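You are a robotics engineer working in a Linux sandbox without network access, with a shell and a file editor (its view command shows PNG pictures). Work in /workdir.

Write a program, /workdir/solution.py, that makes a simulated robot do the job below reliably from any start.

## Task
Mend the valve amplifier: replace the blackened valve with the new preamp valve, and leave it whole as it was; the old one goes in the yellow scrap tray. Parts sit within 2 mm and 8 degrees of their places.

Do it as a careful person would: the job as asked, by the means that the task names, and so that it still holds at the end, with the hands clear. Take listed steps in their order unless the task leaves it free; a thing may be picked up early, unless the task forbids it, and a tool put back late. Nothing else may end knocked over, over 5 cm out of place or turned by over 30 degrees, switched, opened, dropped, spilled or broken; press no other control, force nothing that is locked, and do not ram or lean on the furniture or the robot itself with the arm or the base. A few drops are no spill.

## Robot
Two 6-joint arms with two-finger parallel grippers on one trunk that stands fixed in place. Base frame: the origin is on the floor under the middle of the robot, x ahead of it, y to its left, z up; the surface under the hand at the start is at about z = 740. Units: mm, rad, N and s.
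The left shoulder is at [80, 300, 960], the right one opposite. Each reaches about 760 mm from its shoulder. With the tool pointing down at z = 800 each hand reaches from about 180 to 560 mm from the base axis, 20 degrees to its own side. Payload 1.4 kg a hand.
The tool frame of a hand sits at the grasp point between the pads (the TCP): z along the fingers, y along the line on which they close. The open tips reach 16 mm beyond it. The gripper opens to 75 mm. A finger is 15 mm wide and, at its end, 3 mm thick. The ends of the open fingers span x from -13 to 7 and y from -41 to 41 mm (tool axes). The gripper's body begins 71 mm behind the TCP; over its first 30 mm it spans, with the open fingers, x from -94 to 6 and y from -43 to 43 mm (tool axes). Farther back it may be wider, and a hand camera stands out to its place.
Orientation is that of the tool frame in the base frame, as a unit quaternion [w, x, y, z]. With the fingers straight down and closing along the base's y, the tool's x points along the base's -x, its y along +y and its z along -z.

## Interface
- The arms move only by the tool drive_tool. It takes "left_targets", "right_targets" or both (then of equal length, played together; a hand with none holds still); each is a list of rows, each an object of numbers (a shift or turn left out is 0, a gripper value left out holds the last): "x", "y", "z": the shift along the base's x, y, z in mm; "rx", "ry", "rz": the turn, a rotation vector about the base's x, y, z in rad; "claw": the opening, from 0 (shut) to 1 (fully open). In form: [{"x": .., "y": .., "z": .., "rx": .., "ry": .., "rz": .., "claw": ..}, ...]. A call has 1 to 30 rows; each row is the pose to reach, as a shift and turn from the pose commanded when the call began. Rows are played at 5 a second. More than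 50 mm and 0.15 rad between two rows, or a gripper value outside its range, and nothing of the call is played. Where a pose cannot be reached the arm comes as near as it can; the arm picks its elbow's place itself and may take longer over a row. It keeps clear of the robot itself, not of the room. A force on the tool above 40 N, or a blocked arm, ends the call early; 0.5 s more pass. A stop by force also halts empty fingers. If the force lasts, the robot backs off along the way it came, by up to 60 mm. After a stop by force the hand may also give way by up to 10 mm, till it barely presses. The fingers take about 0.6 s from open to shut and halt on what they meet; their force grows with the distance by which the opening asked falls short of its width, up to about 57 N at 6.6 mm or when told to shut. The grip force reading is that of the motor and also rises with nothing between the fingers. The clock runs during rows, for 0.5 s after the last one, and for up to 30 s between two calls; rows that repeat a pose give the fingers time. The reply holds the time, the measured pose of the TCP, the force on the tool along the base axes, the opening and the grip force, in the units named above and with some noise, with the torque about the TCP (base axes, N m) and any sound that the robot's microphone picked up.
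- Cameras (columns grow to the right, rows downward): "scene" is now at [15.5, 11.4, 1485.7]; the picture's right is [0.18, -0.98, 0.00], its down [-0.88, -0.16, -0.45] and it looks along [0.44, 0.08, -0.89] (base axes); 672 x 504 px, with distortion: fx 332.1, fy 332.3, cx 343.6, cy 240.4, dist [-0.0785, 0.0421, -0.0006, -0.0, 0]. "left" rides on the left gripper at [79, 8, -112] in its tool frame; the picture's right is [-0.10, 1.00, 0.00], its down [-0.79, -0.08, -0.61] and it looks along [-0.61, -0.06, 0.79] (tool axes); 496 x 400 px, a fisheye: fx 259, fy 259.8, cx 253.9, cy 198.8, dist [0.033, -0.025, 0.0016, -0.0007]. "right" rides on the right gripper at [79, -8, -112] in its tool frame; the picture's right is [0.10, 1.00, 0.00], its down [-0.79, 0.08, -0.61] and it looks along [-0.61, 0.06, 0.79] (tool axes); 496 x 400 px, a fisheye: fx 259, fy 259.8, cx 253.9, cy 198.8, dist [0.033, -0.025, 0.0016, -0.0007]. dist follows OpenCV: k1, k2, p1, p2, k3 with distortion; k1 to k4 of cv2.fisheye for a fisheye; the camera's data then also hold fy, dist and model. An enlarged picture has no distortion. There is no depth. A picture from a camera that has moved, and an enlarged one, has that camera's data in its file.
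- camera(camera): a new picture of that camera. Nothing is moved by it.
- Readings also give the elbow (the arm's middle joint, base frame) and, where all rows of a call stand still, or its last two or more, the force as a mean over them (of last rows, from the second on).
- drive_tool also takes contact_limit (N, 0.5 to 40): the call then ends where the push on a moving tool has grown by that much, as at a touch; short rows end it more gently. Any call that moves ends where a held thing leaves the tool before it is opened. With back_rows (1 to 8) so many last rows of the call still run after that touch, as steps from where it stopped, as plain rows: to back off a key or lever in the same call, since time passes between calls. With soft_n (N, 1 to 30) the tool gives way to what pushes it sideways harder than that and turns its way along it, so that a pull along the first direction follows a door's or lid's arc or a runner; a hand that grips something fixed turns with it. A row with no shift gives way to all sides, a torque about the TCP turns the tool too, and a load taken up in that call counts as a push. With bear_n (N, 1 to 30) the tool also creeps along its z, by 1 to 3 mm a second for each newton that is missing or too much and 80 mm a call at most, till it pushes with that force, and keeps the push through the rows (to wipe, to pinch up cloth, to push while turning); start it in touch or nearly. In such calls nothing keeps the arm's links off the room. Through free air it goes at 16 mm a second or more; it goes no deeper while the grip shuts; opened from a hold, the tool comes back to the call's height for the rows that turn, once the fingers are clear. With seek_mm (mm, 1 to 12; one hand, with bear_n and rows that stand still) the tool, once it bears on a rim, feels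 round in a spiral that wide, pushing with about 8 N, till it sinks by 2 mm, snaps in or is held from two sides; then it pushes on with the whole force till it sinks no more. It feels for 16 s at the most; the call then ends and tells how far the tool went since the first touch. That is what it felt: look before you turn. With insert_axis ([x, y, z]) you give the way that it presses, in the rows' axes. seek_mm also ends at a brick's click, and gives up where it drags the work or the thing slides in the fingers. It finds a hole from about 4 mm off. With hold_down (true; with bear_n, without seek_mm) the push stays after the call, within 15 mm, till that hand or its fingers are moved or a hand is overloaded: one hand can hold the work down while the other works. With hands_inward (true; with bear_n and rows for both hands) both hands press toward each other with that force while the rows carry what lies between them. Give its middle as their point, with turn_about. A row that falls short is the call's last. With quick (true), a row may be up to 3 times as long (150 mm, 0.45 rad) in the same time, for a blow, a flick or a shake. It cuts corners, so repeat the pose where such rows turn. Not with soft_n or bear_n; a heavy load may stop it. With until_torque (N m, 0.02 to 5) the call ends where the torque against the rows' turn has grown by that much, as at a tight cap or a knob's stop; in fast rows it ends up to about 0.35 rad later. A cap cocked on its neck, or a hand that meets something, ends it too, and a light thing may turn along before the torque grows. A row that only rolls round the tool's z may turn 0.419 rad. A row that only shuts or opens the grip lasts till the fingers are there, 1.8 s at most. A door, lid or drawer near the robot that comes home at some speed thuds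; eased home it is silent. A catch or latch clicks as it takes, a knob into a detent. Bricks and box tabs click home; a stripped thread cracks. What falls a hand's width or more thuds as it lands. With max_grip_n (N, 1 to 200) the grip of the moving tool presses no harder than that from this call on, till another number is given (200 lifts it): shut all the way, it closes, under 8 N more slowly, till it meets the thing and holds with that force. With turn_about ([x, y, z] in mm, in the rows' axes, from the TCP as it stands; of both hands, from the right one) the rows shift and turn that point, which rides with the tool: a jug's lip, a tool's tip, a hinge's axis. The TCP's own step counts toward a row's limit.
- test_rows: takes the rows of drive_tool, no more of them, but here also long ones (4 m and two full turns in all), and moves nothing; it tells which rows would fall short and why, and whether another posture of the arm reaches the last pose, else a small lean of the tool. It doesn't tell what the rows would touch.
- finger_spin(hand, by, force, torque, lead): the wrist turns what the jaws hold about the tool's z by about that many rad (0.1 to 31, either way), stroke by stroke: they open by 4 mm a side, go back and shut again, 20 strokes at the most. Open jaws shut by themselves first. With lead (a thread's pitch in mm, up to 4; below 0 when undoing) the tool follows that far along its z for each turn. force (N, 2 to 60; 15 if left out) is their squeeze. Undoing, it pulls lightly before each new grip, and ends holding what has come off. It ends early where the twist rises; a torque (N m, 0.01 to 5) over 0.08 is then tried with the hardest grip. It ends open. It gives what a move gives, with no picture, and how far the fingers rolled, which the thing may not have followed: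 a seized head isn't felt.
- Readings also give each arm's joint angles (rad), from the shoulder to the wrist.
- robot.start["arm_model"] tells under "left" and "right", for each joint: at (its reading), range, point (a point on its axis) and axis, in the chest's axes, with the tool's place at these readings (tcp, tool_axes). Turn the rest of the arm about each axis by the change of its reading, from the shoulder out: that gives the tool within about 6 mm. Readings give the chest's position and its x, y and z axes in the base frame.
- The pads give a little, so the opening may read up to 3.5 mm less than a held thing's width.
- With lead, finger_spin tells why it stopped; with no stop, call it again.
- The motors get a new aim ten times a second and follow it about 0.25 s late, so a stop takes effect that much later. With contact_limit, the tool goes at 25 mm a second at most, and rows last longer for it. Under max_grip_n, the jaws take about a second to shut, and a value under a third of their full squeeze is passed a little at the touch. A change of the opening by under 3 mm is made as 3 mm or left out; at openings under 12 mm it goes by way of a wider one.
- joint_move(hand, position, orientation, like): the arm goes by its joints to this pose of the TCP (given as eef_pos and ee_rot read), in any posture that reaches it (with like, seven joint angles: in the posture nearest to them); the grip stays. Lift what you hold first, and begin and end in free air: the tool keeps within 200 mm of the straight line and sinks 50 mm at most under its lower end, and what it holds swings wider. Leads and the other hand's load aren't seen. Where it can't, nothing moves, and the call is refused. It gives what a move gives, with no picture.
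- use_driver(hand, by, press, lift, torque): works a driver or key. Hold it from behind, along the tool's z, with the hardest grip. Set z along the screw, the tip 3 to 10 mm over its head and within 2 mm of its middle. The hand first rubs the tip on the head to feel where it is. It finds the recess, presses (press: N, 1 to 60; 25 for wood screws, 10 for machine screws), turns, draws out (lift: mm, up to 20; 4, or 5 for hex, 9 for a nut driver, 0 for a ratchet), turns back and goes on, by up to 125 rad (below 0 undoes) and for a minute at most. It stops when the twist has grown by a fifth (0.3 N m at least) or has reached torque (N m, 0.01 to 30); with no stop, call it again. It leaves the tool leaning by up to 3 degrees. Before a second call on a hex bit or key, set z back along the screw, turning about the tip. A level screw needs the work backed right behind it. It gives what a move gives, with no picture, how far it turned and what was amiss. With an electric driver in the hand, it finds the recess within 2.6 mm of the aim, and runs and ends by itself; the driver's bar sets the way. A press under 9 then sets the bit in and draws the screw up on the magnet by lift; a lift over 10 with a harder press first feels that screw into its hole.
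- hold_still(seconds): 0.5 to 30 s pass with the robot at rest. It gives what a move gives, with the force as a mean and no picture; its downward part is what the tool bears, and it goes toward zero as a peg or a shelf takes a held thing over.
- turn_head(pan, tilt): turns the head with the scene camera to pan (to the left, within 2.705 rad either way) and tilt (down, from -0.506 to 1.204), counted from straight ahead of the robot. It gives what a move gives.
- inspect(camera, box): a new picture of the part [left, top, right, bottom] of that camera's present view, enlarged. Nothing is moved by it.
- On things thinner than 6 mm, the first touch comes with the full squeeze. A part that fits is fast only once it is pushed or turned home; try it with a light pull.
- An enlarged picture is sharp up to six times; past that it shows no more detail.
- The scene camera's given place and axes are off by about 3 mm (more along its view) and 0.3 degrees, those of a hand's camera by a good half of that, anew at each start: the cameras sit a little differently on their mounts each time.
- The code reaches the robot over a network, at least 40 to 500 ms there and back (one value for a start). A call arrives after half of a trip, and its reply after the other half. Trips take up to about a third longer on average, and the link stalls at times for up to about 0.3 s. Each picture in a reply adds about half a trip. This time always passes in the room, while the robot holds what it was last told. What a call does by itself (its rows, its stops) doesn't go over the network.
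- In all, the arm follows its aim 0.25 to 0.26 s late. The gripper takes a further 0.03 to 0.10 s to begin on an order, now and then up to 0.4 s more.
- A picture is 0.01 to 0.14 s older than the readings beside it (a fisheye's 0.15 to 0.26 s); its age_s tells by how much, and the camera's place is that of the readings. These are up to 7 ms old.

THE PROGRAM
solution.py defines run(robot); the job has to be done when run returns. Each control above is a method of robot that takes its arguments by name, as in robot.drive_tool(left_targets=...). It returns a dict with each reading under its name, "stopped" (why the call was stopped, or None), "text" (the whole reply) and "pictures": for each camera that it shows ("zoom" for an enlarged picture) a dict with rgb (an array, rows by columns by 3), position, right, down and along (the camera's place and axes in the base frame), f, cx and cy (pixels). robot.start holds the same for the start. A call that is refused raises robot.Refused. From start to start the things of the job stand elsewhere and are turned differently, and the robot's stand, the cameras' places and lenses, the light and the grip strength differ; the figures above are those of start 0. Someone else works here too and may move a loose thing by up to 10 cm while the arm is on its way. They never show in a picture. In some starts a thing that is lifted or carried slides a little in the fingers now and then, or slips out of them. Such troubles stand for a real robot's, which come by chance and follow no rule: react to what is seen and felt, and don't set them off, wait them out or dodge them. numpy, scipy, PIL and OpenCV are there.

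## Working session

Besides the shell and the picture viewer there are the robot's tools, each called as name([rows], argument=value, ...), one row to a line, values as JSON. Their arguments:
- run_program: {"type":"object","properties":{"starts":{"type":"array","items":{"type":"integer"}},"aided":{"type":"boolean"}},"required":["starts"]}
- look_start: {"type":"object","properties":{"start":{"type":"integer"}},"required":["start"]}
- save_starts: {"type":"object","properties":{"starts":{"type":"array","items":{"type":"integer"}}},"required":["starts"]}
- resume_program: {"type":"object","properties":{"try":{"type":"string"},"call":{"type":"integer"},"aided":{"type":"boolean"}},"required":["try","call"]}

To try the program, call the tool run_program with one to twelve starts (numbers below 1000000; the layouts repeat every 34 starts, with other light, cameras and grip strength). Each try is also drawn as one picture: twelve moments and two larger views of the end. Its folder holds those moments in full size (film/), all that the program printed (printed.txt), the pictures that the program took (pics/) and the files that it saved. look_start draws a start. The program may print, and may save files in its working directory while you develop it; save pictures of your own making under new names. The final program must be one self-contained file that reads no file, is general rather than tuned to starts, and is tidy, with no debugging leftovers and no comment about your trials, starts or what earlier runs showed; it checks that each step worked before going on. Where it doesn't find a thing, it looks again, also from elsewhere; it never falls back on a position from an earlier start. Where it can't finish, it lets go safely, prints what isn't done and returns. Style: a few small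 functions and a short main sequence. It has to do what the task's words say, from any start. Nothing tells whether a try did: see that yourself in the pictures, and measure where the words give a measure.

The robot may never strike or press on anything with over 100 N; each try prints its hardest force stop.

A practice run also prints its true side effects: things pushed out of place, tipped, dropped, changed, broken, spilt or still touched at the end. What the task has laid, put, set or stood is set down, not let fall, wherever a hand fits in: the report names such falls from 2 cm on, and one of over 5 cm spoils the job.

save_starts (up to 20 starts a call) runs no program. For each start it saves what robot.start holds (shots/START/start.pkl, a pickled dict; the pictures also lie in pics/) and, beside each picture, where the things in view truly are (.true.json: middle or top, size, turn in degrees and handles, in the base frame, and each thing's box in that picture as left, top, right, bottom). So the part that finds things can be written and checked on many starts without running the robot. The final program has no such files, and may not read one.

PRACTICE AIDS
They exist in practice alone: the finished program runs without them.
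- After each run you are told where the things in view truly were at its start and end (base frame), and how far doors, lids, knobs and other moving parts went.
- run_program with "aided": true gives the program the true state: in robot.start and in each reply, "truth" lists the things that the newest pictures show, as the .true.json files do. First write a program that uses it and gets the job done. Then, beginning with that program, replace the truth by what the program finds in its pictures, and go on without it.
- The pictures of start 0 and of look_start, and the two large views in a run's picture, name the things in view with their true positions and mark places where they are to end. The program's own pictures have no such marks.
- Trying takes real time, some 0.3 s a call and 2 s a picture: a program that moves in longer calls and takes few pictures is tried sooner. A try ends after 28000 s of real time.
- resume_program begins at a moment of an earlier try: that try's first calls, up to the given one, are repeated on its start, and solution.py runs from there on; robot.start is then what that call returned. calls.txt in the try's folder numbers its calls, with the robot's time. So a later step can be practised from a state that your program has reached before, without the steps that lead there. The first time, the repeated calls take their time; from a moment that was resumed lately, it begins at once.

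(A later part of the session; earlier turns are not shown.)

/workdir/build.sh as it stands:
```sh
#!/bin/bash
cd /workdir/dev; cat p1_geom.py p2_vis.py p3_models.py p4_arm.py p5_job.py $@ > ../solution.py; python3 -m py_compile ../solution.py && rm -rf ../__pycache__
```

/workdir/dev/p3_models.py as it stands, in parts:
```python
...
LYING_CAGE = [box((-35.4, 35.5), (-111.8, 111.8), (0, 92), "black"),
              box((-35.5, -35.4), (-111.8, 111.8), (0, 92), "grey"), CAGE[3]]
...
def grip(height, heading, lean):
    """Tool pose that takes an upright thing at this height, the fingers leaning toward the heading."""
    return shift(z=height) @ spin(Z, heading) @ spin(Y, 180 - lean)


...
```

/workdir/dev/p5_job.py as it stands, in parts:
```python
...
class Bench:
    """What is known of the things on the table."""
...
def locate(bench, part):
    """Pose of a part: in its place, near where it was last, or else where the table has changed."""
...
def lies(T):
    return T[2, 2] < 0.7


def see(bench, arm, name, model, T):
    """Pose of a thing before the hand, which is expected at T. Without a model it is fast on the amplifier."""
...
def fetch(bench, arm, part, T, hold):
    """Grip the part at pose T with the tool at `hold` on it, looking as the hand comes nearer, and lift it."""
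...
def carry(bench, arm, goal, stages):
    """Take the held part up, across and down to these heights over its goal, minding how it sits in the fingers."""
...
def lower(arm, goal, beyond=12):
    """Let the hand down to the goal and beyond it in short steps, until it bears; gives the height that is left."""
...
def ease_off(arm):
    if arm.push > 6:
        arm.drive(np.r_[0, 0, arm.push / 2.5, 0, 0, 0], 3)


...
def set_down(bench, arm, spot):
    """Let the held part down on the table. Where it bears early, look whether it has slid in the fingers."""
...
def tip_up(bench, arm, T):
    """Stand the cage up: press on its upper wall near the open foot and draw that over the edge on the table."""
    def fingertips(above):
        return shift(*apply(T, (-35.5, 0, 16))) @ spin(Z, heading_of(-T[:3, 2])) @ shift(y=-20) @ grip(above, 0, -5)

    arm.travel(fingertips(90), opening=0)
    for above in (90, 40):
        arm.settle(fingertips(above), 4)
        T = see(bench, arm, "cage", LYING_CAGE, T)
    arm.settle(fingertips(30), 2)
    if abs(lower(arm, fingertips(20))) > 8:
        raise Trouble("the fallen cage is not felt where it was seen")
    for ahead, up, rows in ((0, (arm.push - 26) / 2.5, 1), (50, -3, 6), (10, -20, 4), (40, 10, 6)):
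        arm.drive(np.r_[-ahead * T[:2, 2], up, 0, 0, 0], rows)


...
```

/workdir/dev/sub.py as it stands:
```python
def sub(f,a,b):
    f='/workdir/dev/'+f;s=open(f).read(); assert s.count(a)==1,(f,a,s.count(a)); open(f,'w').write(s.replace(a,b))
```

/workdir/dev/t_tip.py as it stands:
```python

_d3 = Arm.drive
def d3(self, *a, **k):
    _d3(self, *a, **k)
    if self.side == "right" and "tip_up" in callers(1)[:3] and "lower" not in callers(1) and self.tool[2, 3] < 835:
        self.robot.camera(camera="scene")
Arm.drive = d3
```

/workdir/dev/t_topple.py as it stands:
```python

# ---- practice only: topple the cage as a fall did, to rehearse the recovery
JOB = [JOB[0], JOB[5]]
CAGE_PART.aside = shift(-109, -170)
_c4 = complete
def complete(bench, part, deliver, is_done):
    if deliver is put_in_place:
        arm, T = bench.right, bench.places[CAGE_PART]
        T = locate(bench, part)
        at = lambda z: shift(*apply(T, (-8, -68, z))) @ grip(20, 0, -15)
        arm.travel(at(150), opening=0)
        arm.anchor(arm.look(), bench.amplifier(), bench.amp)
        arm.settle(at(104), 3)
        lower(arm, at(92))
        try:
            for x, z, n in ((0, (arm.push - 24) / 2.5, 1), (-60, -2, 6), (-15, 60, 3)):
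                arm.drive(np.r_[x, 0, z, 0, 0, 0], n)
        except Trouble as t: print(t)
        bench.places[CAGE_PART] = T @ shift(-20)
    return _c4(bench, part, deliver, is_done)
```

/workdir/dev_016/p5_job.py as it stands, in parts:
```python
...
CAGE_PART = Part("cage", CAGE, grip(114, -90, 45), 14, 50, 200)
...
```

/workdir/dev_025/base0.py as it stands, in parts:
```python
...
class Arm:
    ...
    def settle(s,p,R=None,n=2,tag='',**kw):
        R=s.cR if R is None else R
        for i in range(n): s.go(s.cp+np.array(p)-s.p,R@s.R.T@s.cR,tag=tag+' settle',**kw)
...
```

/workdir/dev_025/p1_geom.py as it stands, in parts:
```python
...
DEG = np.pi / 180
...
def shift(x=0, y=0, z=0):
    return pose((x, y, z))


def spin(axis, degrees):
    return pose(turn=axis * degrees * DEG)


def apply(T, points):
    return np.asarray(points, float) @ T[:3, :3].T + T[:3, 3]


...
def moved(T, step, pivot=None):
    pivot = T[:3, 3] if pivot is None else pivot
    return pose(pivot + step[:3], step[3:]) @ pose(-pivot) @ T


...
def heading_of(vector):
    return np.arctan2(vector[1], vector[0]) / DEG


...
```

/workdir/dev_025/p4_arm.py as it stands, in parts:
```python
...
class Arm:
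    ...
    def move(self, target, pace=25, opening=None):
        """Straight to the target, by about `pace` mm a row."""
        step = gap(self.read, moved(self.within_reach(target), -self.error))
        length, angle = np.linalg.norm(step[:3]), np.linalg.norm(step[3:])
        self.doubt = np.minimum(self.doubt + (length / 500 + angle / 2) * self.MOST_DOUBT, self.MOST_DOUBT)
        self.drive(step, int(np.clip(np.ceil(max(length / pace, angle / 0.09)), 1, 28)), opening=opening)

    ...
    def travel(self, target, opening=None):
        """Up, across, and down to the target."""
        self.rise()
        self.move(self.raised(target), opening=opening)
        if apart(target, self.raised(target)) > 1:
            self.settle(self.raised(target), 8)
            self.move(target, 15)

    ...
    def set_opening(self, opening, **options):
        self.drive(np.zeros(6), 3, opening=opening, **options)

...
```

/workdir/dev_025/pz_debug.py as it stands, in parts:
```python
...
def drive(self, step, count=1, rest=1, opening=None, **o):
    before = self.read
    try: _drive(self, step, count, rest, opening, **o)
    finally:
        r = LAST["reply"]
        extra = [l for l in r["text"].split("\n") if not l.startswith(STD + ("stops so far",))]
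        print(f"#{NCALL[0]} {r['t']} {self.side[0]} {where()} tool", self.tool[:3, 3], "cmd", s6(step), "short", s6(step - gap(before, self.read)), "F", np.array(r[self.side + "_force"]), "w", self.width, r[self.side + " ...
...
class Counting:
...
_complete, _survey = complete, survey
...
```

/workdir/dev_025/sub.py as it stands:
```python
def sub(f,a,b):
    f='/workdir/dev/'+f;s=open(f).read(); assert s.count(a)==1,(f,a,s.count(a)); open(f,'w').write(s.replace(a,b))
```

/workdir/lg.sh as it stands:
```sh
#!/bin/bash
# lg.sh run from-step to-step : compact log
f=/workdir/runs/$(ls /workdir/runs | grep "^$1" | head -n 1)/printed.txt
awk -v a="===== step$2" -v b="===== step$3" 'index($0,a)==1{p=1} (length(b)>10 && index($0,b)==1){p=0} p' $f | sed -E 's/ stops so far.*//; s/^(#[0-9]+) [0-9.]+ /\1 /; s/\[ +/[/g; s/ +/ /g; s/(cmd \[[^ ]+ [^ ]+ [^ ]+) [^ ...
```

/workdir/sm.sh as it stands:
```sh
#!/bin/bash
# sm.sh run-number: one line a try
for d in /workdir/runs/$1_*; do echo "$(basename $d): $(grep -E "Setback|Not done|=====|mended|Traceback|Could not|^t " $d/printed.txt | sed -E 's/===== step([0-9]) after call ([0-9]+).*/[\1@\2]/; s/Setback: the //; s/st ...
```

```bash
cd /workdir && ./sm.sh 030; for d in runs/030_*; do echo $d; grep -B4 "===== step1" $d/printed.txt | cut -c1-200;  ./lg.sh $(basename $d) 1 | grep -E "d3<tip_up|truth cage|Setback|mended|Not done" | cut -c1-120 | head -22; done
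```

```text
030_start106: [0@0] [1@71] The amplifier is mended. t None cpu 46 
030_start109: [0@0] [1@57] The amplifier is mended. t None cpu 45 
030_start110: [0@0] [1@61] The amplifier is mended. t None cpu 46 
030_start111: [0@0] [1@65] The amplifier is mended. t None cpu 46 
runs/030_start106
#68 125.7 r d3<lower tool [ 365.  -158.2  845.9] cmd [ 0.2  0.2 -3.   0.1 -0.1 -0. ] short [ 0.3 -0.1 -2.5  0.  -0.1 -0.1] F [ 5.1  1.5 13.7] w 0.0 42.6
#69 126.8 r d3 tool [ 364.9 -158.3  844.6] cmd [ 0.   0.  -4.1  0.   0.   0. ] short [ 0.1  0.1 -2.8 -0.2 -0.1  0.3] F [ 7.5  0.2 18.4] w 0.0 41.9
#70 128.9 r d3 tool [ 295.9 -160.9  837.4] cmd [-60.   0.  -2.   0.   0.   0.] short [ 9.   2.6  5.2  0.3 -2.6 -0.8] F [1.9 1.  2.2] w 0.0 42.1
#71 130.4 r d3 tool [ 291.3 -158.1  888.6] cmd [-15.   0.  60.   0.   0.   0.] short [-10.4  -2.8   8.8  -0.6   3.1  -0.3] F [ 0.2 -0.8 -1.8] w 0.0 42.8
===== step1 after call 71 cpu 30
 truth cage [373, -94, 970] 0 0
 truth cage [478, 81, 971] 1 1
 truth cage [474, 79, 953] 0 1
 truth cage [475, 80, 901] 0 1
 truth cage [477, 80, 861] 0 0
The amplifier is mended.
runs/030_start109
#54 103.0 r d3<lower tool [ 313.5 -161.1  854.6] cmd [-0.2 -0.2 -3.  -0.   0.  -0. ] short [ 0.1  0.2 -2.1 -0.1  0.   0.1] F [ 5.8  0.8 11.7] w 0.0 44.6
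#55 104.0 r d3 tool [ 313.5 -161.   853.9] cmd [ 0.   0.  -4.9  0.   0.   0. ] short [ 0.  -0.1 -4.2 -0.1 -0.1 -0.1] F [ 5.8 -1.5 18.3] w 0.0 44.4
#56 106.0 r d3 tool [ 245.6 -163.1  847.6] cmd [-60.   0.  -2.   0.   0.   0.] short [ 7.9  2.1  4.3  0.2 -2.3 -0.6] F [2.4 0.3 1.6] w 0.0 44.8
#57 107.4 r d3 tool [ 238.8 -160.3  902. ] cmd [-15.   0.  60.   0.   0.   0.] short [-8.2 -2.8  5.6 -0.6  2.4 -0.1] F [ 0.7 -0.1 -1.7] w 0.0 44.7
===== step1 after call 57 cpu 30
 truth cage [324, -92, 961] 0 0
 truth cage [433, 84, 965] 1 1
 truth cage [428, 78, 953] 0 1
 truth cage [426, 79, 902] 0 1
 truth cage [427, 79, 861] 0 0
The amplifier is mended.
runs/030_start110
#58 119.5 r d3<lower tool [ 263.8 -209.4  846.5] cmd [ 0.1 -0.1 -3.  -0.  -0.   0.1] short [ 0.2 -0.4 -1.8 -0.  -0.   0. ] F [4.7 0.6 9.1] w 0.0 44.1
#59 120.7 r d3 tool [ 262.3 -209.   845.1] cmd [ 0.  0. -6.  0.  0.  0.] short [ 1.5 -0.4 -4.6 -0.1 -0.2  0. ] F [ 5.   0.1 18.7] w 0.0 43.7
#60 122.9 r d3 tool [ 196.2 -209.5  839.6] cmd [-60.   0.  -2.   0.   0.   0.] short [ 6.1  0.5  3.5 -0.4 -2.  -0.7] F [1.6 0.6 1.9] w 0.0 43.7
#61 124.5 r d3 tool [ 191.5 -207.8  893.6] cmd [-15.   0.  60.   0.   0.   0.] short [-10.3  -1.7   6.   -0.4   2.8   0. ] F [ 0.6 -0.4 -3.1] w 0.0 44.1
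===== step1 after call 61 cpu 30
 truth cage [270, -145, 959] -1 1
 truth cage [379, 32, 974] 1 1
 truth cage [376, 29, 954] 0 1
 truth cage [375, 30, 903] 0 1
 truth cage [378, 29, 861] 0 0
The amplifier is mended.
runs/030_start111
#62 122.0 r d3<lower tool [ 311.9 -256.   845.1] cmd [-0.1 -0.  -3.   0.  -0.1  0.1] short [ 0.2 -0.3 -2.5 -0.1 -0.1 -0. ] F [ 7.1 -1.3 13.6] w 0.0 42.1
#63 123.2 r d3 tool [ 310.8 -256.2  843.8] cmd [ 0.   0.  -4.2  0.   0.   0. ] short [ 1.1  0.2 -2.9 -0.  -0.1 -0. ] F [ 5.7 -0.2 18.3] w 0.0 42.8
#64 125.3 r d3 tool [ 242.6 -256.3  838.3] cmd [-60.   0.  -2.   0.   0.   0.] short [ 8.2  0.1  3.5 -0.4 -2.2 -0.8] F [ 1.7 -0.5  2.3] w 0.0 42.2
#65 126.9 r d3 tool [ 239.1 -255.8  890.5] cmd [-15.   0.  60.   0.   0.   0.] short [-11.5  -0.5   7.8  -0.2   2.9   0.1] F [ 1.  -0.7 -2.2] w 0.0 42.2
===== step1 after call 65 cpu 30
 truth cage [320, -189, 799] -1 0
 truth cage [322, -192, 980] 0 1
 truth cage [431, -12, 968] 1 1
 truth cage [427, -19, 953] 0 1
 truth cage [426, -19, 902] 0 1
 truth cage [427, -21, 861] 0 0
The amplifier is mended.
```

```bash
cd /workdir && python3 - <<'EOF'
exec(open('dev/sub.py').read())
sub('p5_job.py','(-35.5, 0, 16)','(-35.5, 0, 6)')
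sub('p5_job.py','(arm.push - 26) / 2.5, 1), (50, -3, 6)','(arm.push - 30) / 1.5, 2), (45, -3, 6)')
sub('t_topple.py','(-8, -68, z))) @ grip(20, 0, -15)','(-33, -10, z))) @ grip(20, 0, 0)')
sub('t_topple.py','(arm.push - 24) / 2.5','(arm.push - 28) / 1.5')
sub('t_topple.py','(-60, -2, 6), (-15, 60, 3)','(-60, -8, 6), (-5, 60, 3)')
sub('t_topple.py','(-33, -10, z)','(-33, -60, z)')
EOF
./build.sh pz_debug.py t_tip.py t_topple.py; cat > /tmp/tip.sh <<'EOF'
cd /workdir; ./sm.sh $1; for d in runs/$1_*; do echo $d; grep -B3 "===== step1" $d/printed.txt | cut -c1-200;  ./lg.sh $(basename $d) 1 | grep -E "d3<tip_up|truth cage|Setback|mended|Not done" | cut -c1-120 | head -${2:-22}; done
EOF
chmod +x /tmp/tip.sh
```

```text
(no output)
```

run_program(starts=[109,106,111,110], aided=true)

```text
start 109: the program ran to its end; ended at 190 s after 108 calls; force stops 1, the hardest at 48 N; side effects: none; picture: runs/031_start109/film.png
truly, at the start (base frame, mm): valve cage middle [427.0, 80.0, 861.0], turned -90.0 degrees; preamp valve middle [480.0, 310.0, 784.0], turned -90.0 degrees; power valve middle [427.0, 80.0, 833.0], turned -90.0 degrees; rectifier valve middle [427.0, 10.0, 829.0], turned -90.0 degrees; shield can middle [427.0, 150.0, 835.0], turned -90.0 degrees; yellow scrap tray top [511.0, -185.0, 744.0], turned -92.0 degrees; valve stand middle [480.0, 310.0, 752.0], turned -90.0 degrees; yellow scrap tray middle [511.0, -185.0, 755.0], turned -92.0 degrees; valve amplifier middle [450.0, 80.0, 800.0], turned -90.0 degrees; leaflet middle [717.0, 93.0, 873.0], turned -96.0 degrees
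truly, at the end (base frame, mm): valve cage middle [427.0, 80.0, 861.0], turned -90.0 degrees; preamp valve middle [480.0, 310.0, 784.0], turned -90.0 degrees; power valve middle [427.0, 80.0, 833.0], turned -90.0 degrees; rectifier valve middle [427.0, 10.0, 829.0], turned -90.0 degrees; shield can middle [427.0, 150.0, 835.0], turned -90.0 degrees; yellow scrap tray top [511.0, -185.0, 744.0], turned -92.0 degrees; valve stand middle [480.0, 310.0, 752.0], turned -90.0 degrees; yellow scrap tray middle [511.0, -185.0, 755.0], turned -92.0 degrees

start 106: the program ran to its end; ended at 213 s after 115 calls; force stops 0; side effects: none; picture: runs/031_start106/film.png
truly, at the start (base frame, mm): valve cage middle [477.0, 80.0, 861.0], turned -90.0 degrees; preamp valve middle [529.0, 319.0, 784.0], turned -86.0 degrees; power valve middle [477.0, 80.0, 833.0], turned -90.0 degrees; rectifier valve middle [477.0, 10.0, 829.0], turned -90.0 degrees; shield can middle [477.0, 150.0, 835.0], turned -90.0 degrees; yellow scrap tray top [540.0, -190.0, 744.0], turned -90.0 degrees; valve stand middle [529.0, 319.0, 752.0], turned -86.0 degrees; yellow scrap tray middle [540.0, -190.0, 755.0], turned -90.0 degrees; valve amplifier middle [500.0, 80.0, 800.0], turned -90.0 degrees; leaflet middle [759.0, -25.0, 873.0], turned -76.0 degrees
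truly, at the end (base frame, mm): valve cage middle [477.0, 80.0, 861.0], turned -90.0 degrees; preamp valve middle [529.0, 319.0, 784.0], turned -86.0 degrees; power valve middle [477.0, 80.0, 833.0], turned -90.0 degrees; rectifier valve middle [477.0, 10.0, 829.0], turned -90.0 degrees; shield can middle [477.0, 150.0, 835.0], turned -90.0 degrees; yellow scrap tray top [540.0, -190.0, 744.0], turned -90.0 degrees; valve stand middle [529.0, 319.0, 752.0], turned -86.0 degrees; yellow scrap tray middle [540.0, -190.0, 755.0], turned -90.0 degrees

start 111: the program ran to its end; ended at 228 s after 121 calls; force stops 1, the hardest at 49 N; side effects: none; picture: runs/031_start111/film.png
truly, at the start (base frame, mm): valve cage middle [427.0, -20.0, 861.0], turned -90.0 degrees; preamp valve middle [480.0, 210.0, 784.0], turned -90.0 degrees; power valve middle [427.0, -20.0, 833.0], turned -90.0 degrees; rectifier valve middle [427.0, -90.0, 829.0], turned -90.0 degrees; shield can middle [427.0, 50.0, 835.0], turned -90.0 degrees; yellow scrap tray top [484.0, -270.0, 744.0], turned -75.0 degrees; yellow scrap tray middle [484.0, -270.0, 755.0], turned -75.0 degrees; valve stand middle [480.0, 210.0, 752.0], turned -90.0 degrees; valve amplifier middle [450.0, -20.0, 800.0], turned -90.0 degrees; leaflet middle [736.0, -40.0, 873.0], turned -78.0 degrees
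truly, at the end (base frame, mm): valve cage middle [427.0, -20.0, 861.0], turned -90.0 degrees; preamp valve middle [480.0, 210.0, 784.0], turned -90.0 degrees; power valve middle [427.0, -20.0, 833.0], turned -90.0 degrees; rectifier valve middle [427.0, -90.0, 829.0], turned -90.0 degrees; shield can middle [427.0, 50.0, 835.0], turned -90.0 degrees; yellow scrap tray top [484.0, -270.0, 744.0], turned -75.0 degrees; yellow scrap tray middle [484.0, -270.0, 755.0], turned -75.0 degrees; valve stand middle [480.0, 210.0, 752.0], turned -90.0 degrees

start 110: the program ran to its end; ended at 210 s after 103 calls; force stops 1, the hardest at 55 N; side effects: none; picture: runs/031_start110/film.png
truly, at the start (base frame, mm): valve cage middle [377.0, 30.0, 861.0], turned -90.0 degrees; preamp valve middle [425.0, 276.0, 784.0], turned -96.0 degrees; power valve middle [377.0, 30.0, 833.0], turned -90.0 degrees; shield can middle [377.0, 100.0, 835.0], turned -90.0 degrees; yellow scrap tray top [442.0, -253.0, 744.0], turned -93.0 degrees; valve stand middle [425.0, 276.0, 752.0], turned -96.0 degrees; yellow scrap tray middle [442.0, -253.0, 755.0], turned -93.0 degrees; valve amplifier middle [400.0, 30.0, 800.0], turned -90.0 degrees; leaflet middle [667.0, 29.0, 873.0], turned -80.0 degrees
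truly, at the end (base frame, mm): valve cage middle [377.0, 30.0, 861.0], turned -90.0 degrees; preamp valve middle [425.0, 276.0, 784.0], turned -96.0 degrees; power valve middle [377.0, 30.0, 833.0], turned -90.0 degrees; rectifier valve middle [377.0, -40.0, 829.0], turned -90.0 degrees; shield can middle [377.0, 100.0, 835.0], turned -90.0 degrees; yellow scrap tray top [442.0, -253.0, 744.0], turned -93.0 degrees; valve stand middle [425.0, 276.0, 752.0], turned -96.0 degrees; yellow scrap tray middle [442.0, -253.0, 755.0], turned -93.0 degrees
```

```bash
/tmp/tip.sh 031
```

```text
031_start106: [0@0] [1@65] The amplifier is mended. t None cpu 50 
031_start109: [0@0] [1@58] The amplifier is mended. t None cpu 50 
031_start110: [0@0] [1@58] The amplifier is mended. t None cpu 49 
031_start111: [0@0] [1@65] The amplifier is mended. t None cpu 49 
runs/031_start106
#63 122.6 r d3 tool [ 338.9 -148.2  817.8] cmd [  0.    0.  -17.1   0.    0.    0. ] short [ 0.  -0.1 -0.   0.1  0.   0. ] F [-0.4  0.1  1.8] w 0.0 42.2
#64 124.7 r d3 tool [ 278.6 -149.3  807.9] cmd [-60.   0.  -8.   0.   0.   0.] short [ 0.3  1.1  1.9  0.1 -0.5 -0.6] F [ 3.6  0.8 -0.8] w 0.0 42.3
#65 126.2 r d3 tool [ 276.2 -147.4  867.4] cmd [-5.  0. 60.  0.  0.  0.] short [-2.6 -1.9  0.5 -0.4  0.6  0.1] F [ 0.5 -0.3 -2.3] w 0.0 42.6
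===== step1 after call 65 cpu 32
 truth cage [353, 2, 966] 1 1
 truth cage [478, 81, 971] 0 0
 truth cage [475, 80, 952] 0 1
 truth cage [475, 80, 902] 0 1
 truth cage [477, 80, 861] 0 0
The amplifier is mended.
runs/031_start109
#57 108.0 r d3 tool [ 285.3 -154.1  846. ] cmd [  0.    0.  -12.1   0.    0.    0. ] short [ 3.2  1.8 -7.2  0.6 -0.9 -0. ] F [ 3.2 -0.6 30.4] w 0.0 44.3
#58 109.2 r d3 tool [ 284.  -151.4  850.8] cmd [-60.   0.  -8.   0.   0.   0.] short [-58.7  -2.7 -12.8  -0.7   3.   -0.6] F [ 0.5 -0.5 17.8] w 0.4 2.7 stopped in row 3 (right hand): the force on the 
the right arm was stopped: stopped in row 3 (right hand): the force on the tool passed its limit at 48 N (the readings are from after the stop); the commanded pose is now the measured one
===== step1 after call 58 cpu 32
 truth cage [322, -89, 799] 0 0
 truth cage [324, -91, 956] 0 0
 truth cage [433, 84, 966] 1 1
 truth cage [428, 80, 953] 0 1
 truth cage [427, 79, 898] 0 1
 truth cage [427, 80, 861] 0 0
The amplifier is mended.
runs/031_start110
#57 121.4 r d3 tool [ 235.2 -200.4  839.9] cmd [  0.    0.  -10.7   0.    0.    0. ] short [ 3.8  1.  -6.7  0.2 -0.9 -0.2] F [ 4.4 -0.7 33.7] w 0.0 43.7
#58 122.6 r d3 tool [ 230.4 -201.   840. ] cmd [-60.   0.  -8.   0.   0.   0.] short [-55.2   0.6  -8.1   0.1   1.8  -0.4] F [ 5.7 -1.5 34.3] w 1.1 6.2 stopped in row 2 (right hand): the force on the 
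the right arm was stopped: stopped in row 2 (right hand): the force on the tool passed its limit at 55 N (the readings are from after the stop); the commanded pose is now the measured one
===== step1 after call 58 cpu 32
 truth cage [266, -145, 965] 0 0
 truth cage [381, 35, 975] 1 1
 truth cage [375, 31, 955] 0 1
 truth cage [375, 30, 901] 0 1
 truth cage [377, 30, 861] 0 0
The amplifier is mended.
runs/031_start111
#64 127.3 r d3 tool [ 281.2 -251.7  835.8] cmd [  0.   0. -11.   0.   0.   0.] short [ 4.   0.3 -6.5  0.1 -0.8 -0.1] F [ 4.6  0.6 31.9] w 0.0 42.3
#65 128.5 r d3 tool [ 280.4 -251.2  838.7] cmd [-60.   0.  -8.   0.   0.   0.] short [-59.2  -0.5 -10.9  -0.4   2.6  -0.1] F [ 1.9 -1.9 26.1] w 0.8 4.1 stopped in row 3 (right hand): the force on the 
the right arm was stopped: stopped in row 3 (right hand): the force on the tool passed its limit at 49 N (the readings are from after the stop); the commanded pose is now the measured one
===== step1 after call 65 cpu 32
 truth cage [320, -193, 977] 0 0
 truth cage [432, -12, 970] 1 1
 truth cage [427, -19, 950] 0 1
 truth cage [427, -20, 905] 0 0
 truth cage [427, -20, 861] 0 0
The amplifier is mended.
```

```bash
cd /workdir && cat > dev/t_topple.py <<'EOF'

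# ---- practice only: topple the cage as a fall did, to rehearse the recovery
JOB = [JOB[0][:3] + (lambda bench, part, T: part not in bench.fitted,), JOB[5]]
CAGE_PART.aside = shift(-109, -170)
_let_go = let_go
def let_go(arm):
    if STEP[0] == 0:
        ease_off(arm)
        edge, start = apply(arm.load, (-35.5, 0, 0)), arm.tool
        arm.part = None
        for turn in (14, 28, 42):
            arm.move(moved(start, np.r_[0, 0, 2, 0, -turn * DEG, 0], edge), 8)
        arm.set_opening(60)
        arm.move(arm.tool @ shift(z=-50), 10)
        arm.dropped = False
        return
    _let_go(arm)
EOF
python3 - <<'EOF'
exec(open('/workdir/dev/sub.py').read())
sub('p5_job.py','(arm.push - 30) / 1.5, 2)','(arm.push - 26) / 1.8, 2)')
EOF
./build.sh pz_debug.py t_tip.py t_topple.py
```

```text
(no output)
```

run_program(starts=[109,106,111], aided=true)

```text
start 109: the program ran to its end; ended at 285 s after 160 calls; force stops 0; side effects: none; picture: runs/032_start109/film.png
truly, at the start (base frame, mm): valve cage middle [427.0, 80.0, 861.0], turned -90.0 degrees; preamp valve middle [480.0, 310.0, 784.0], turned -90.0 degrees; power valve middle [427.0, 80.0, 833.0], turned -90.0 degrees; rectifier valve middle [427.0, 10.0, 829.0], turned -90.0 degrees; shield can middle [427.0, 150.0, 835.0], turned -90.0 degrees; yellow scrap tray top [511.0, -185.0, 744.0], turned -92.0 degrees; valve stand middle [480.0, 310.0, 752.0], turned -90.0 degrees; yellow scrap tray middle [511.0, -185.0, 755.0], turned -92.0 degrees; valve amplifier middle [450.0, 80.0, 800.0], turned -90.0 degrees; leaflet middle [717.0, 93.0, 873.0], turned -96.0 degrees
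truly, at the end (base frame, mm): valve cage middle [427.0, 79.0, 861.0], turned -90.0 degrees; preamp valve middle [480.0, 310.0, 784.0], turned -90.0 degrees; power valve middle [427.0, 80.0, 833.0], turned -90.0 degrees; rectifier valve middle [427.0, 10.0, 829.0], turned -90.0 degrees; shield can middle [427.0, 150.0, 835.0], turned -90.0 degrees; yellow scrap tray top [511.0, -185.0, 744.0], turned -92.0 degrees; valve stand middle [480.0, 310.0, 752.0], turned -90.0 degrees; yellow scrap tray middle [511.0, -185.0, 755.0], turned -92.0 degrees

start 106: the program ran to its end; ended at 219 s after 123 calls; force stops 0; side effects: none; picture: runs/032_start106/film.png
truly, at the start (base frame, mm): valve cage middle [477.0, 80.0, 861.0], turned -90.0 degrees; preamp valve middle [529.0, 319.0, 784.0], turned -86.0 degrees; power valve middle [477.0, 80.0, 833.0], turned -90.0 degrees; rectifier valve middle [477.0, 10.0, 829.0], turned -90.0 degrees; shield can middle [477.0, 150.0, 835.0], turned -90.0 degrees; yellow scrap tray top [540.0, -190.0, 744.0], turned -90.0 degrees; valve stand middle [529.0, 319.0, 752.0], turned -86.0 degrees; yellow scrap tray middle [540.0, -190.0, 755.0], turned -90.0 degrees; valve amplifier middle [500.0, 80.0, 800.0], turned -90.0 degrees; leaflet middle [759.0, -25.0, 873.0], turned -76.0 degrees
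truly, at the end (base frame, mm): valve cage middle [477.0, 79.0, 861.0], turned -90.0 degrees; preamp valve middle [529.0, 319.0, 784.0], turned -86.0 degrees; power valve middle [477.0, 80.0, 833.0], turned -90.0 degrees; rectifier valve middle [477.0, 10.0, 829.0], turned -90.0 degrees; shield can middle [477.0, 150.0, 835.0], turned -90.0 degrees; yellow scrap tray top [540.0, -190.0, 744.0], turned -90.0 degrees; valve stand middle [529.0, 319.0, 752.0], turned -86.0 degrees; yellow scrap tray middle [540.0, -190.0, 755.0], turned -90.0 degrees

start 111: the program ran to its end; ended at 637 s after 350 calls; force stops 0; side effects: none; picture: runs/032_start111/film.png
truly, at the start (base frame, mm): valve cage middle [427.0, -20.0, 861.0], turned -90.0 degrees; preamp valve middle [480.0, 210.0, 784.0], turned -90.0 degrees; power valve middle [427.0, -20.0, 833.0], turned -90.0 degrees; rectifier valve middle [427.0, -90.0, 829.0], turned -90.0 degrees; shield can middle [427.0, 50.0, 835.0], turned -90.0 degrees; yellow scrap tray top [484.0, -270.0, 744.0], turned -75.0 degrees; yellow scrap tray middle [484.0, -270.0, 755.0], turned -75.0 degrees; valve stand middle [480.0, 210.0, 752.0], turned -90.0 degrees; valve amplifier middle [450.0, -20.0, 800.0], turned -90.0 degrees; leaflet middle [736.0, -40.0, 873.0], turned -78.0 degrees
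truly, at the end (base frame, mm): valve cage middle [272.0, -179.0, 776.0], turned -85.0 degrees; preamp valve middle [480.0, 210.0, 784.0], turned -90.0 degrees; power valve middle [427.0, -20.0, 833.0], turned -90.0 degrees; rectifier valve middle [427.0, -90.0, 829.0], turned -90.0 degrees; shield can middle [427.0, 50.0, 835.0], turned -90.0 degrees; blackened valve middle [427.0, 50.0, 824.0], turned -90.0 degrees; yellow scrap tray top [484.0, -270.0, 744.0], turned -75.0 degrees; yellow scrap tray middle [484.0, -270.0, 755.0], turned -75.0 degrees; valve stand middle [480.0, 210.0, 752.0], turned -90.0 degrees
```

```bash
/tmp/tip.sh 032
```

```text
032_start106: [0@0] [1@48] The amplifier is mended. t None cpu 47 
032_start109: [0@0] [1@52] cage slipped out of the left hand. The amplifier is mended. t None cpu 79 
032_start111: [0@0] [1@54] Not done: put the cage back on. t 636.8 cpu 155 
runs/032_start106
      truth cage [273, -88, 776] -3 90
   fit12 survey<survey pose [479.2  82.7 798.7   0.    0.    0.2] d [-0.4  0.1  0.6  0.   0.  -0. ] share 0.81 n 416
   fit13 best<look_for<locate pose [ 335.5  -89.   772.2 -125.7    3.5  125.7] d [ -8.1 -10.    0.    0.    0.  -13.4] share 0.83 n 337
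===== step1 after call 48 cpu 19
#66 r d3<tip_up [326.2 -108.4 820.1] cmd [-0. 0. -6.7] short [2.5 1.1 -4.6] F [5. -0.6 26.5] w 0.0 37.0
#68 r d3<tip_up [348.7 -110.7 820.2] cmd [44.9 -2.6 -3.] short [22.4 -0.3 -3.1] F [-3.2 -0.7 13.9] w 0.0 37.4
 truth cage [280, -88, 785] -3 81
#70 r d3<tip_up [350.4 -111.6 813.1] cmd [10. -0.6 -20.] short [8.3 0.3 -12.9] F [2.3 -0.5 33.5] w 0.0 37.6
 truth cage [284, -88, 789] -3 77
#72 r d3<tip_up [425.2 -111.9 797. ] cmd [39.9 -2.3 10.] short [-34.9 -2. 26.1] F [-4.8 -2. 1.8] w 0.0 37.4
 truth cage [367, -94, 799] -4 0
 truth cage [371, -94, 969] -4 1
 truth cage [476, 80, 971] 1 0
 truth cage [477, 80, 952] 0 0
 truth cage [474, 80, 903] 0 1
 truth cage [477, 79, 861] 0 0
The amplifier is mended.
runs/032_start109
      truth blackened [427, 150, 824] 0 0
   fit12 survey<survey pose [427.9  76.4 802.9   0.    0.    0.1] d [-0.4 -0.2  1.   0.   0.   0. ] share 0.82 n 422
   fit13 best<look_for<locate pose [ 283.4  -91.2  776.4 -126.7    1.3  126.7] d [-10.6   6.2   0.   -0.   -0.    8.7] share 0.99 n 304
===== step1 after call 52 cpu 19
#67 r d3<tip_up [274.3 -111.7 829.7] cmd [-0. 0. -7.1] short [1.9 1.4 -5.1] F [3.1 -2.4 25.6] w 0.0 44.7
#69 r d3<tip_up [297.7 -113.7 828.8] cmd [45. -1.1 -3.] short [21.6 0.9 -2.1] F [-3.6 -0.7 13.6] w 0.0 44.5
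 truth cage [233, -87, 788] -1 77
#71 r d3<tip_up [296.8 -114.9 822.3] cmd [10. -0.3 -20.] short [10.9 0.9 -13.5] F [2.1 -0.2 33.5] w 0.0 44.6
 truth cage [235, -87, 790] -1 75
#73 r d3<tip_up [372.8 -110.3 808.1] cmd [40. -1. 10.] short [-36. -5.6 24.2] F [-4.5 -1.8 0.4] w 0.0 44.7
 truth cage [318, -89, 799] -1 0
Setback: the cage slipped out of the left hand.
 truth cage [236, -93, 776] -3 90
#109 r d3<tip_up [286. -118.6 830.9] cmd [-0. 0. -9.4] short [2.4 1.2 -6.8] F [4.3 -1. 26.7] w 0.0 44.3
#111 r d3<tip_up [308.6 -120.6 830.1] cmd [44.9 -2.4 -3.] short [22.3 -0.4 -2.2] F [-4.4 -1.4 15. ] w 0.0 44.6
 truth cage [245, -94, 788] -3 77
#113 r d3<tip_up [307.7 -121.8 823.6] cmd [10. -0.5 -20.] short [10.9 0.7 -13.5] F [2.1 -1.2 34.5] w 0.0 44.4
 truth cage [247, -94, 790] -3 75
#115 r d3<tip_up [383.5 -121.1 807.7] cmd [39.9 -2.1 10.] short [-35.9 -2.8 25.9] F [-4. -1.4 0.7] w 0.0 44.6
 truth cage [328, -98, 799] -3 0
 truth cage [332, -98, 964] -3 1
 truth cage [432, 85, 962] 1 1
 truth cage [425, 81, 954] 0 1
 truth cage [427, 80, 902] 0 1
 truth cage [427, 79, 861] 0 0
The amplifier is mended.
runs/032_start111
      truth cage [221, -180, 776] 3 90
   fit12 survey<survey pose [428.  -19.2 795.7   0.    0.   -0.2] d [-0.3  0.1  0.8  0.   0.  -0. ] share 0.84 n 428
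   fit13 best<look_for<locate pose [ 280.3 -175.4  769.2  126.1    2.5 -126.1] d [-17.9  11.3   0.    0.    0.   12.5] share 0.64 n 245
===== step1 after call 54 cpu 18
#70 r d3<tip_up [271.7 -194.6 819.7] cmd [-0. -0. -6.2] short [2.9 0.8 -4.6] F [5.7 -1.2 28.2] w 0.0 38.5
#72 r d3<tip_up [292.8 -194.7 819.9] cmd [45. 1.4 -3.] short [23.9 1.5 -3.2] F [-4.8 -0.9 11.8] w 0.0 38.9
 truth cage [225, -179, 781] 3 85
#74 r d3<tip_up [284.5 -196. 816.2] cmd [10. 0.3 -20.] short [18.3 1.6 -16.3] F [2.8 0.3 34.6] w 0.0 39.0
 truth cage [221, -180, 776] 3 90
#76 r d3<tip_up [370.5 -188.9 798.7] cmd [40. 1.2 10.] short [-46. -5.9 27.5] F [-4.7 -0.7 1.3] w 0.0 38.6
 truth cage [227, -179, 776] 3 90
#95 r d3<tip_up [278.2 -195.7 818.1] cmd [-0. -0. -8.] short [3. 1. -4.7] F [4.8 0.8 28.7] w 0.0 38.8
#97 r d3<tip_up [297.4 -195.6 820.3] cmd [45. 1.8 -3.] short [25.8 1.7 -5.2] F [-3.5 -0.4 13.5] w 0.0 38.4
 truth cage [232, -179, 783] 2 83
#99 r d3<tip_up [288. -197. 816.9] cmd [10. 0.4 -20.] short [19.4 1.8 -16.6] F [2.3 1.6 35.2] w 0.0 38.2
 truth cage [227, -179, 776] 2 90
#101 r d3<tip_up [376.2 -188.2 796.8] cmd [40. 1.6 10.] short [-48.2 -7.2 30.1] F [-3.8 -0.5 1. ] w 0.0 38.8
 truth cage [229, -179, 776] 2 90
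#119 r d3<tip_up [280.9 -194.4 819.4] cmd [-0. -0. -9.9] short [2.9 0.4 -6.7] F [5.6 0.2 27.6] w 0.0 38.6
#121 r d3<tip_up [300.6 -194.4 820.5] cmd [45. 1.7 -3.] short [25.3 1.7 -4.1] F [-5.1 -0.3 12.2] w 0.0 38.1
 truth cage [234, -179, 782] 2 84
#123 r d3<tip_up [291.8 -195.7 817.1] cmd [10. 0.4 -20.] short [18.8 1.7 -16.6] F [2.2 0.5 33.4] w 0.0 38.9
 truth cage [229, -179, 776] 2 90
#125 r d3<tip_up [378.9 -188.4 797.1] cmd [40. 1.5 10.] short [-47.1 -5.8 30.] F [-3.7 -0.8 1.1] w 0.0 38.2
 truth cage [232, -179, 776] 2 90
#144 r d3<tip_up [283.1 -194.7 820.1] cmd [-0. -0. -6.8] short [2.4 0.5 -4.7] F [3.2 0.6 27.3] w 0.0 38.4
```

```bash
cd /workdir && cat > dev/t_bench.py <<'EOF'

SETS = dict(
 A=(6, 22, [(100, -30, 10, {})]),
 C=(6, 18, [(100, 0, 24, dict(bear_n=14))]),
 D=(6, 26, [(100, -22, 4, {})]),
 E=(6, 22, [(100, -35, 4, {})]),
 F=(6, 26, [(45, -3, 6, {}), (55, -28, 3, {})]),
 G=(2, 22, [(100, -35, 6, {})]),
)
def tip_test(bench, arm, T, key):
    d, P, strokes = SETS[key]
    def fingertips(above):
        return shift(*apply(T, (-35.5, 0, d))) @ spin(Z, heading_of(-T[:3, 2])) @ shift(y=-20) @ grip(above, 0, -5)
    arm.travel(fingertips(50), opening=0)
    arm.settle(fingertips(50), 4)
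    T = see(bench, arm, "cage", LYING_CAGE, T)
    arm.settle(fingertips(30), 2)
    lower(arm, fingertips(20))
    arm.drive(np.r_[0, 0, (arm.push - P) / 1.8, 0, 0, 0], 2)
    for ahead, up, rows, o in strokes:
        arm.drive(np.r_[-ahead * T[:2, 2], up, 0, 0, 0], rows, **o)
def run(robot):
    robot = Counting(robot); bench = Bench(robot); STEP[0] = 0
    keys = list(SETS); k = int(robot.start["pictures"]["scene"]["rgb"].sum()) % len(keys)
    done = 0
    for _ in range(40):
        try:
            _survey(bench); T, bench.before = locate(bench, CAGE_PART), bench.wide
            if done and last: print("RESULT", last, "FAIL" if lies(T) else "OK", T[:3, 3]); last = None
            if done >= ROUNDS * len(keys): break
            if lies(T):
                last = keys[(k + done) % len(keys)]; done += 1
                print("TRY", last); tip_test(bench, bench.right, T, last)
            else:
                fetch(bench, bench.left, CAGE_PART, T, CAGE_PART.grip)
                spot = bench.table @ CAGE_PART.aside
                if done == 0: carry(bench, bench.left, spot, (70,))
                set_down(bench, bench.left, spot)
        except Trouble as t: print("Setback", t)
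ROUNDS = 1
EOF
./build.sh pz_debug.py t_topple.py t_bench.py
```

```text
(no output)
```

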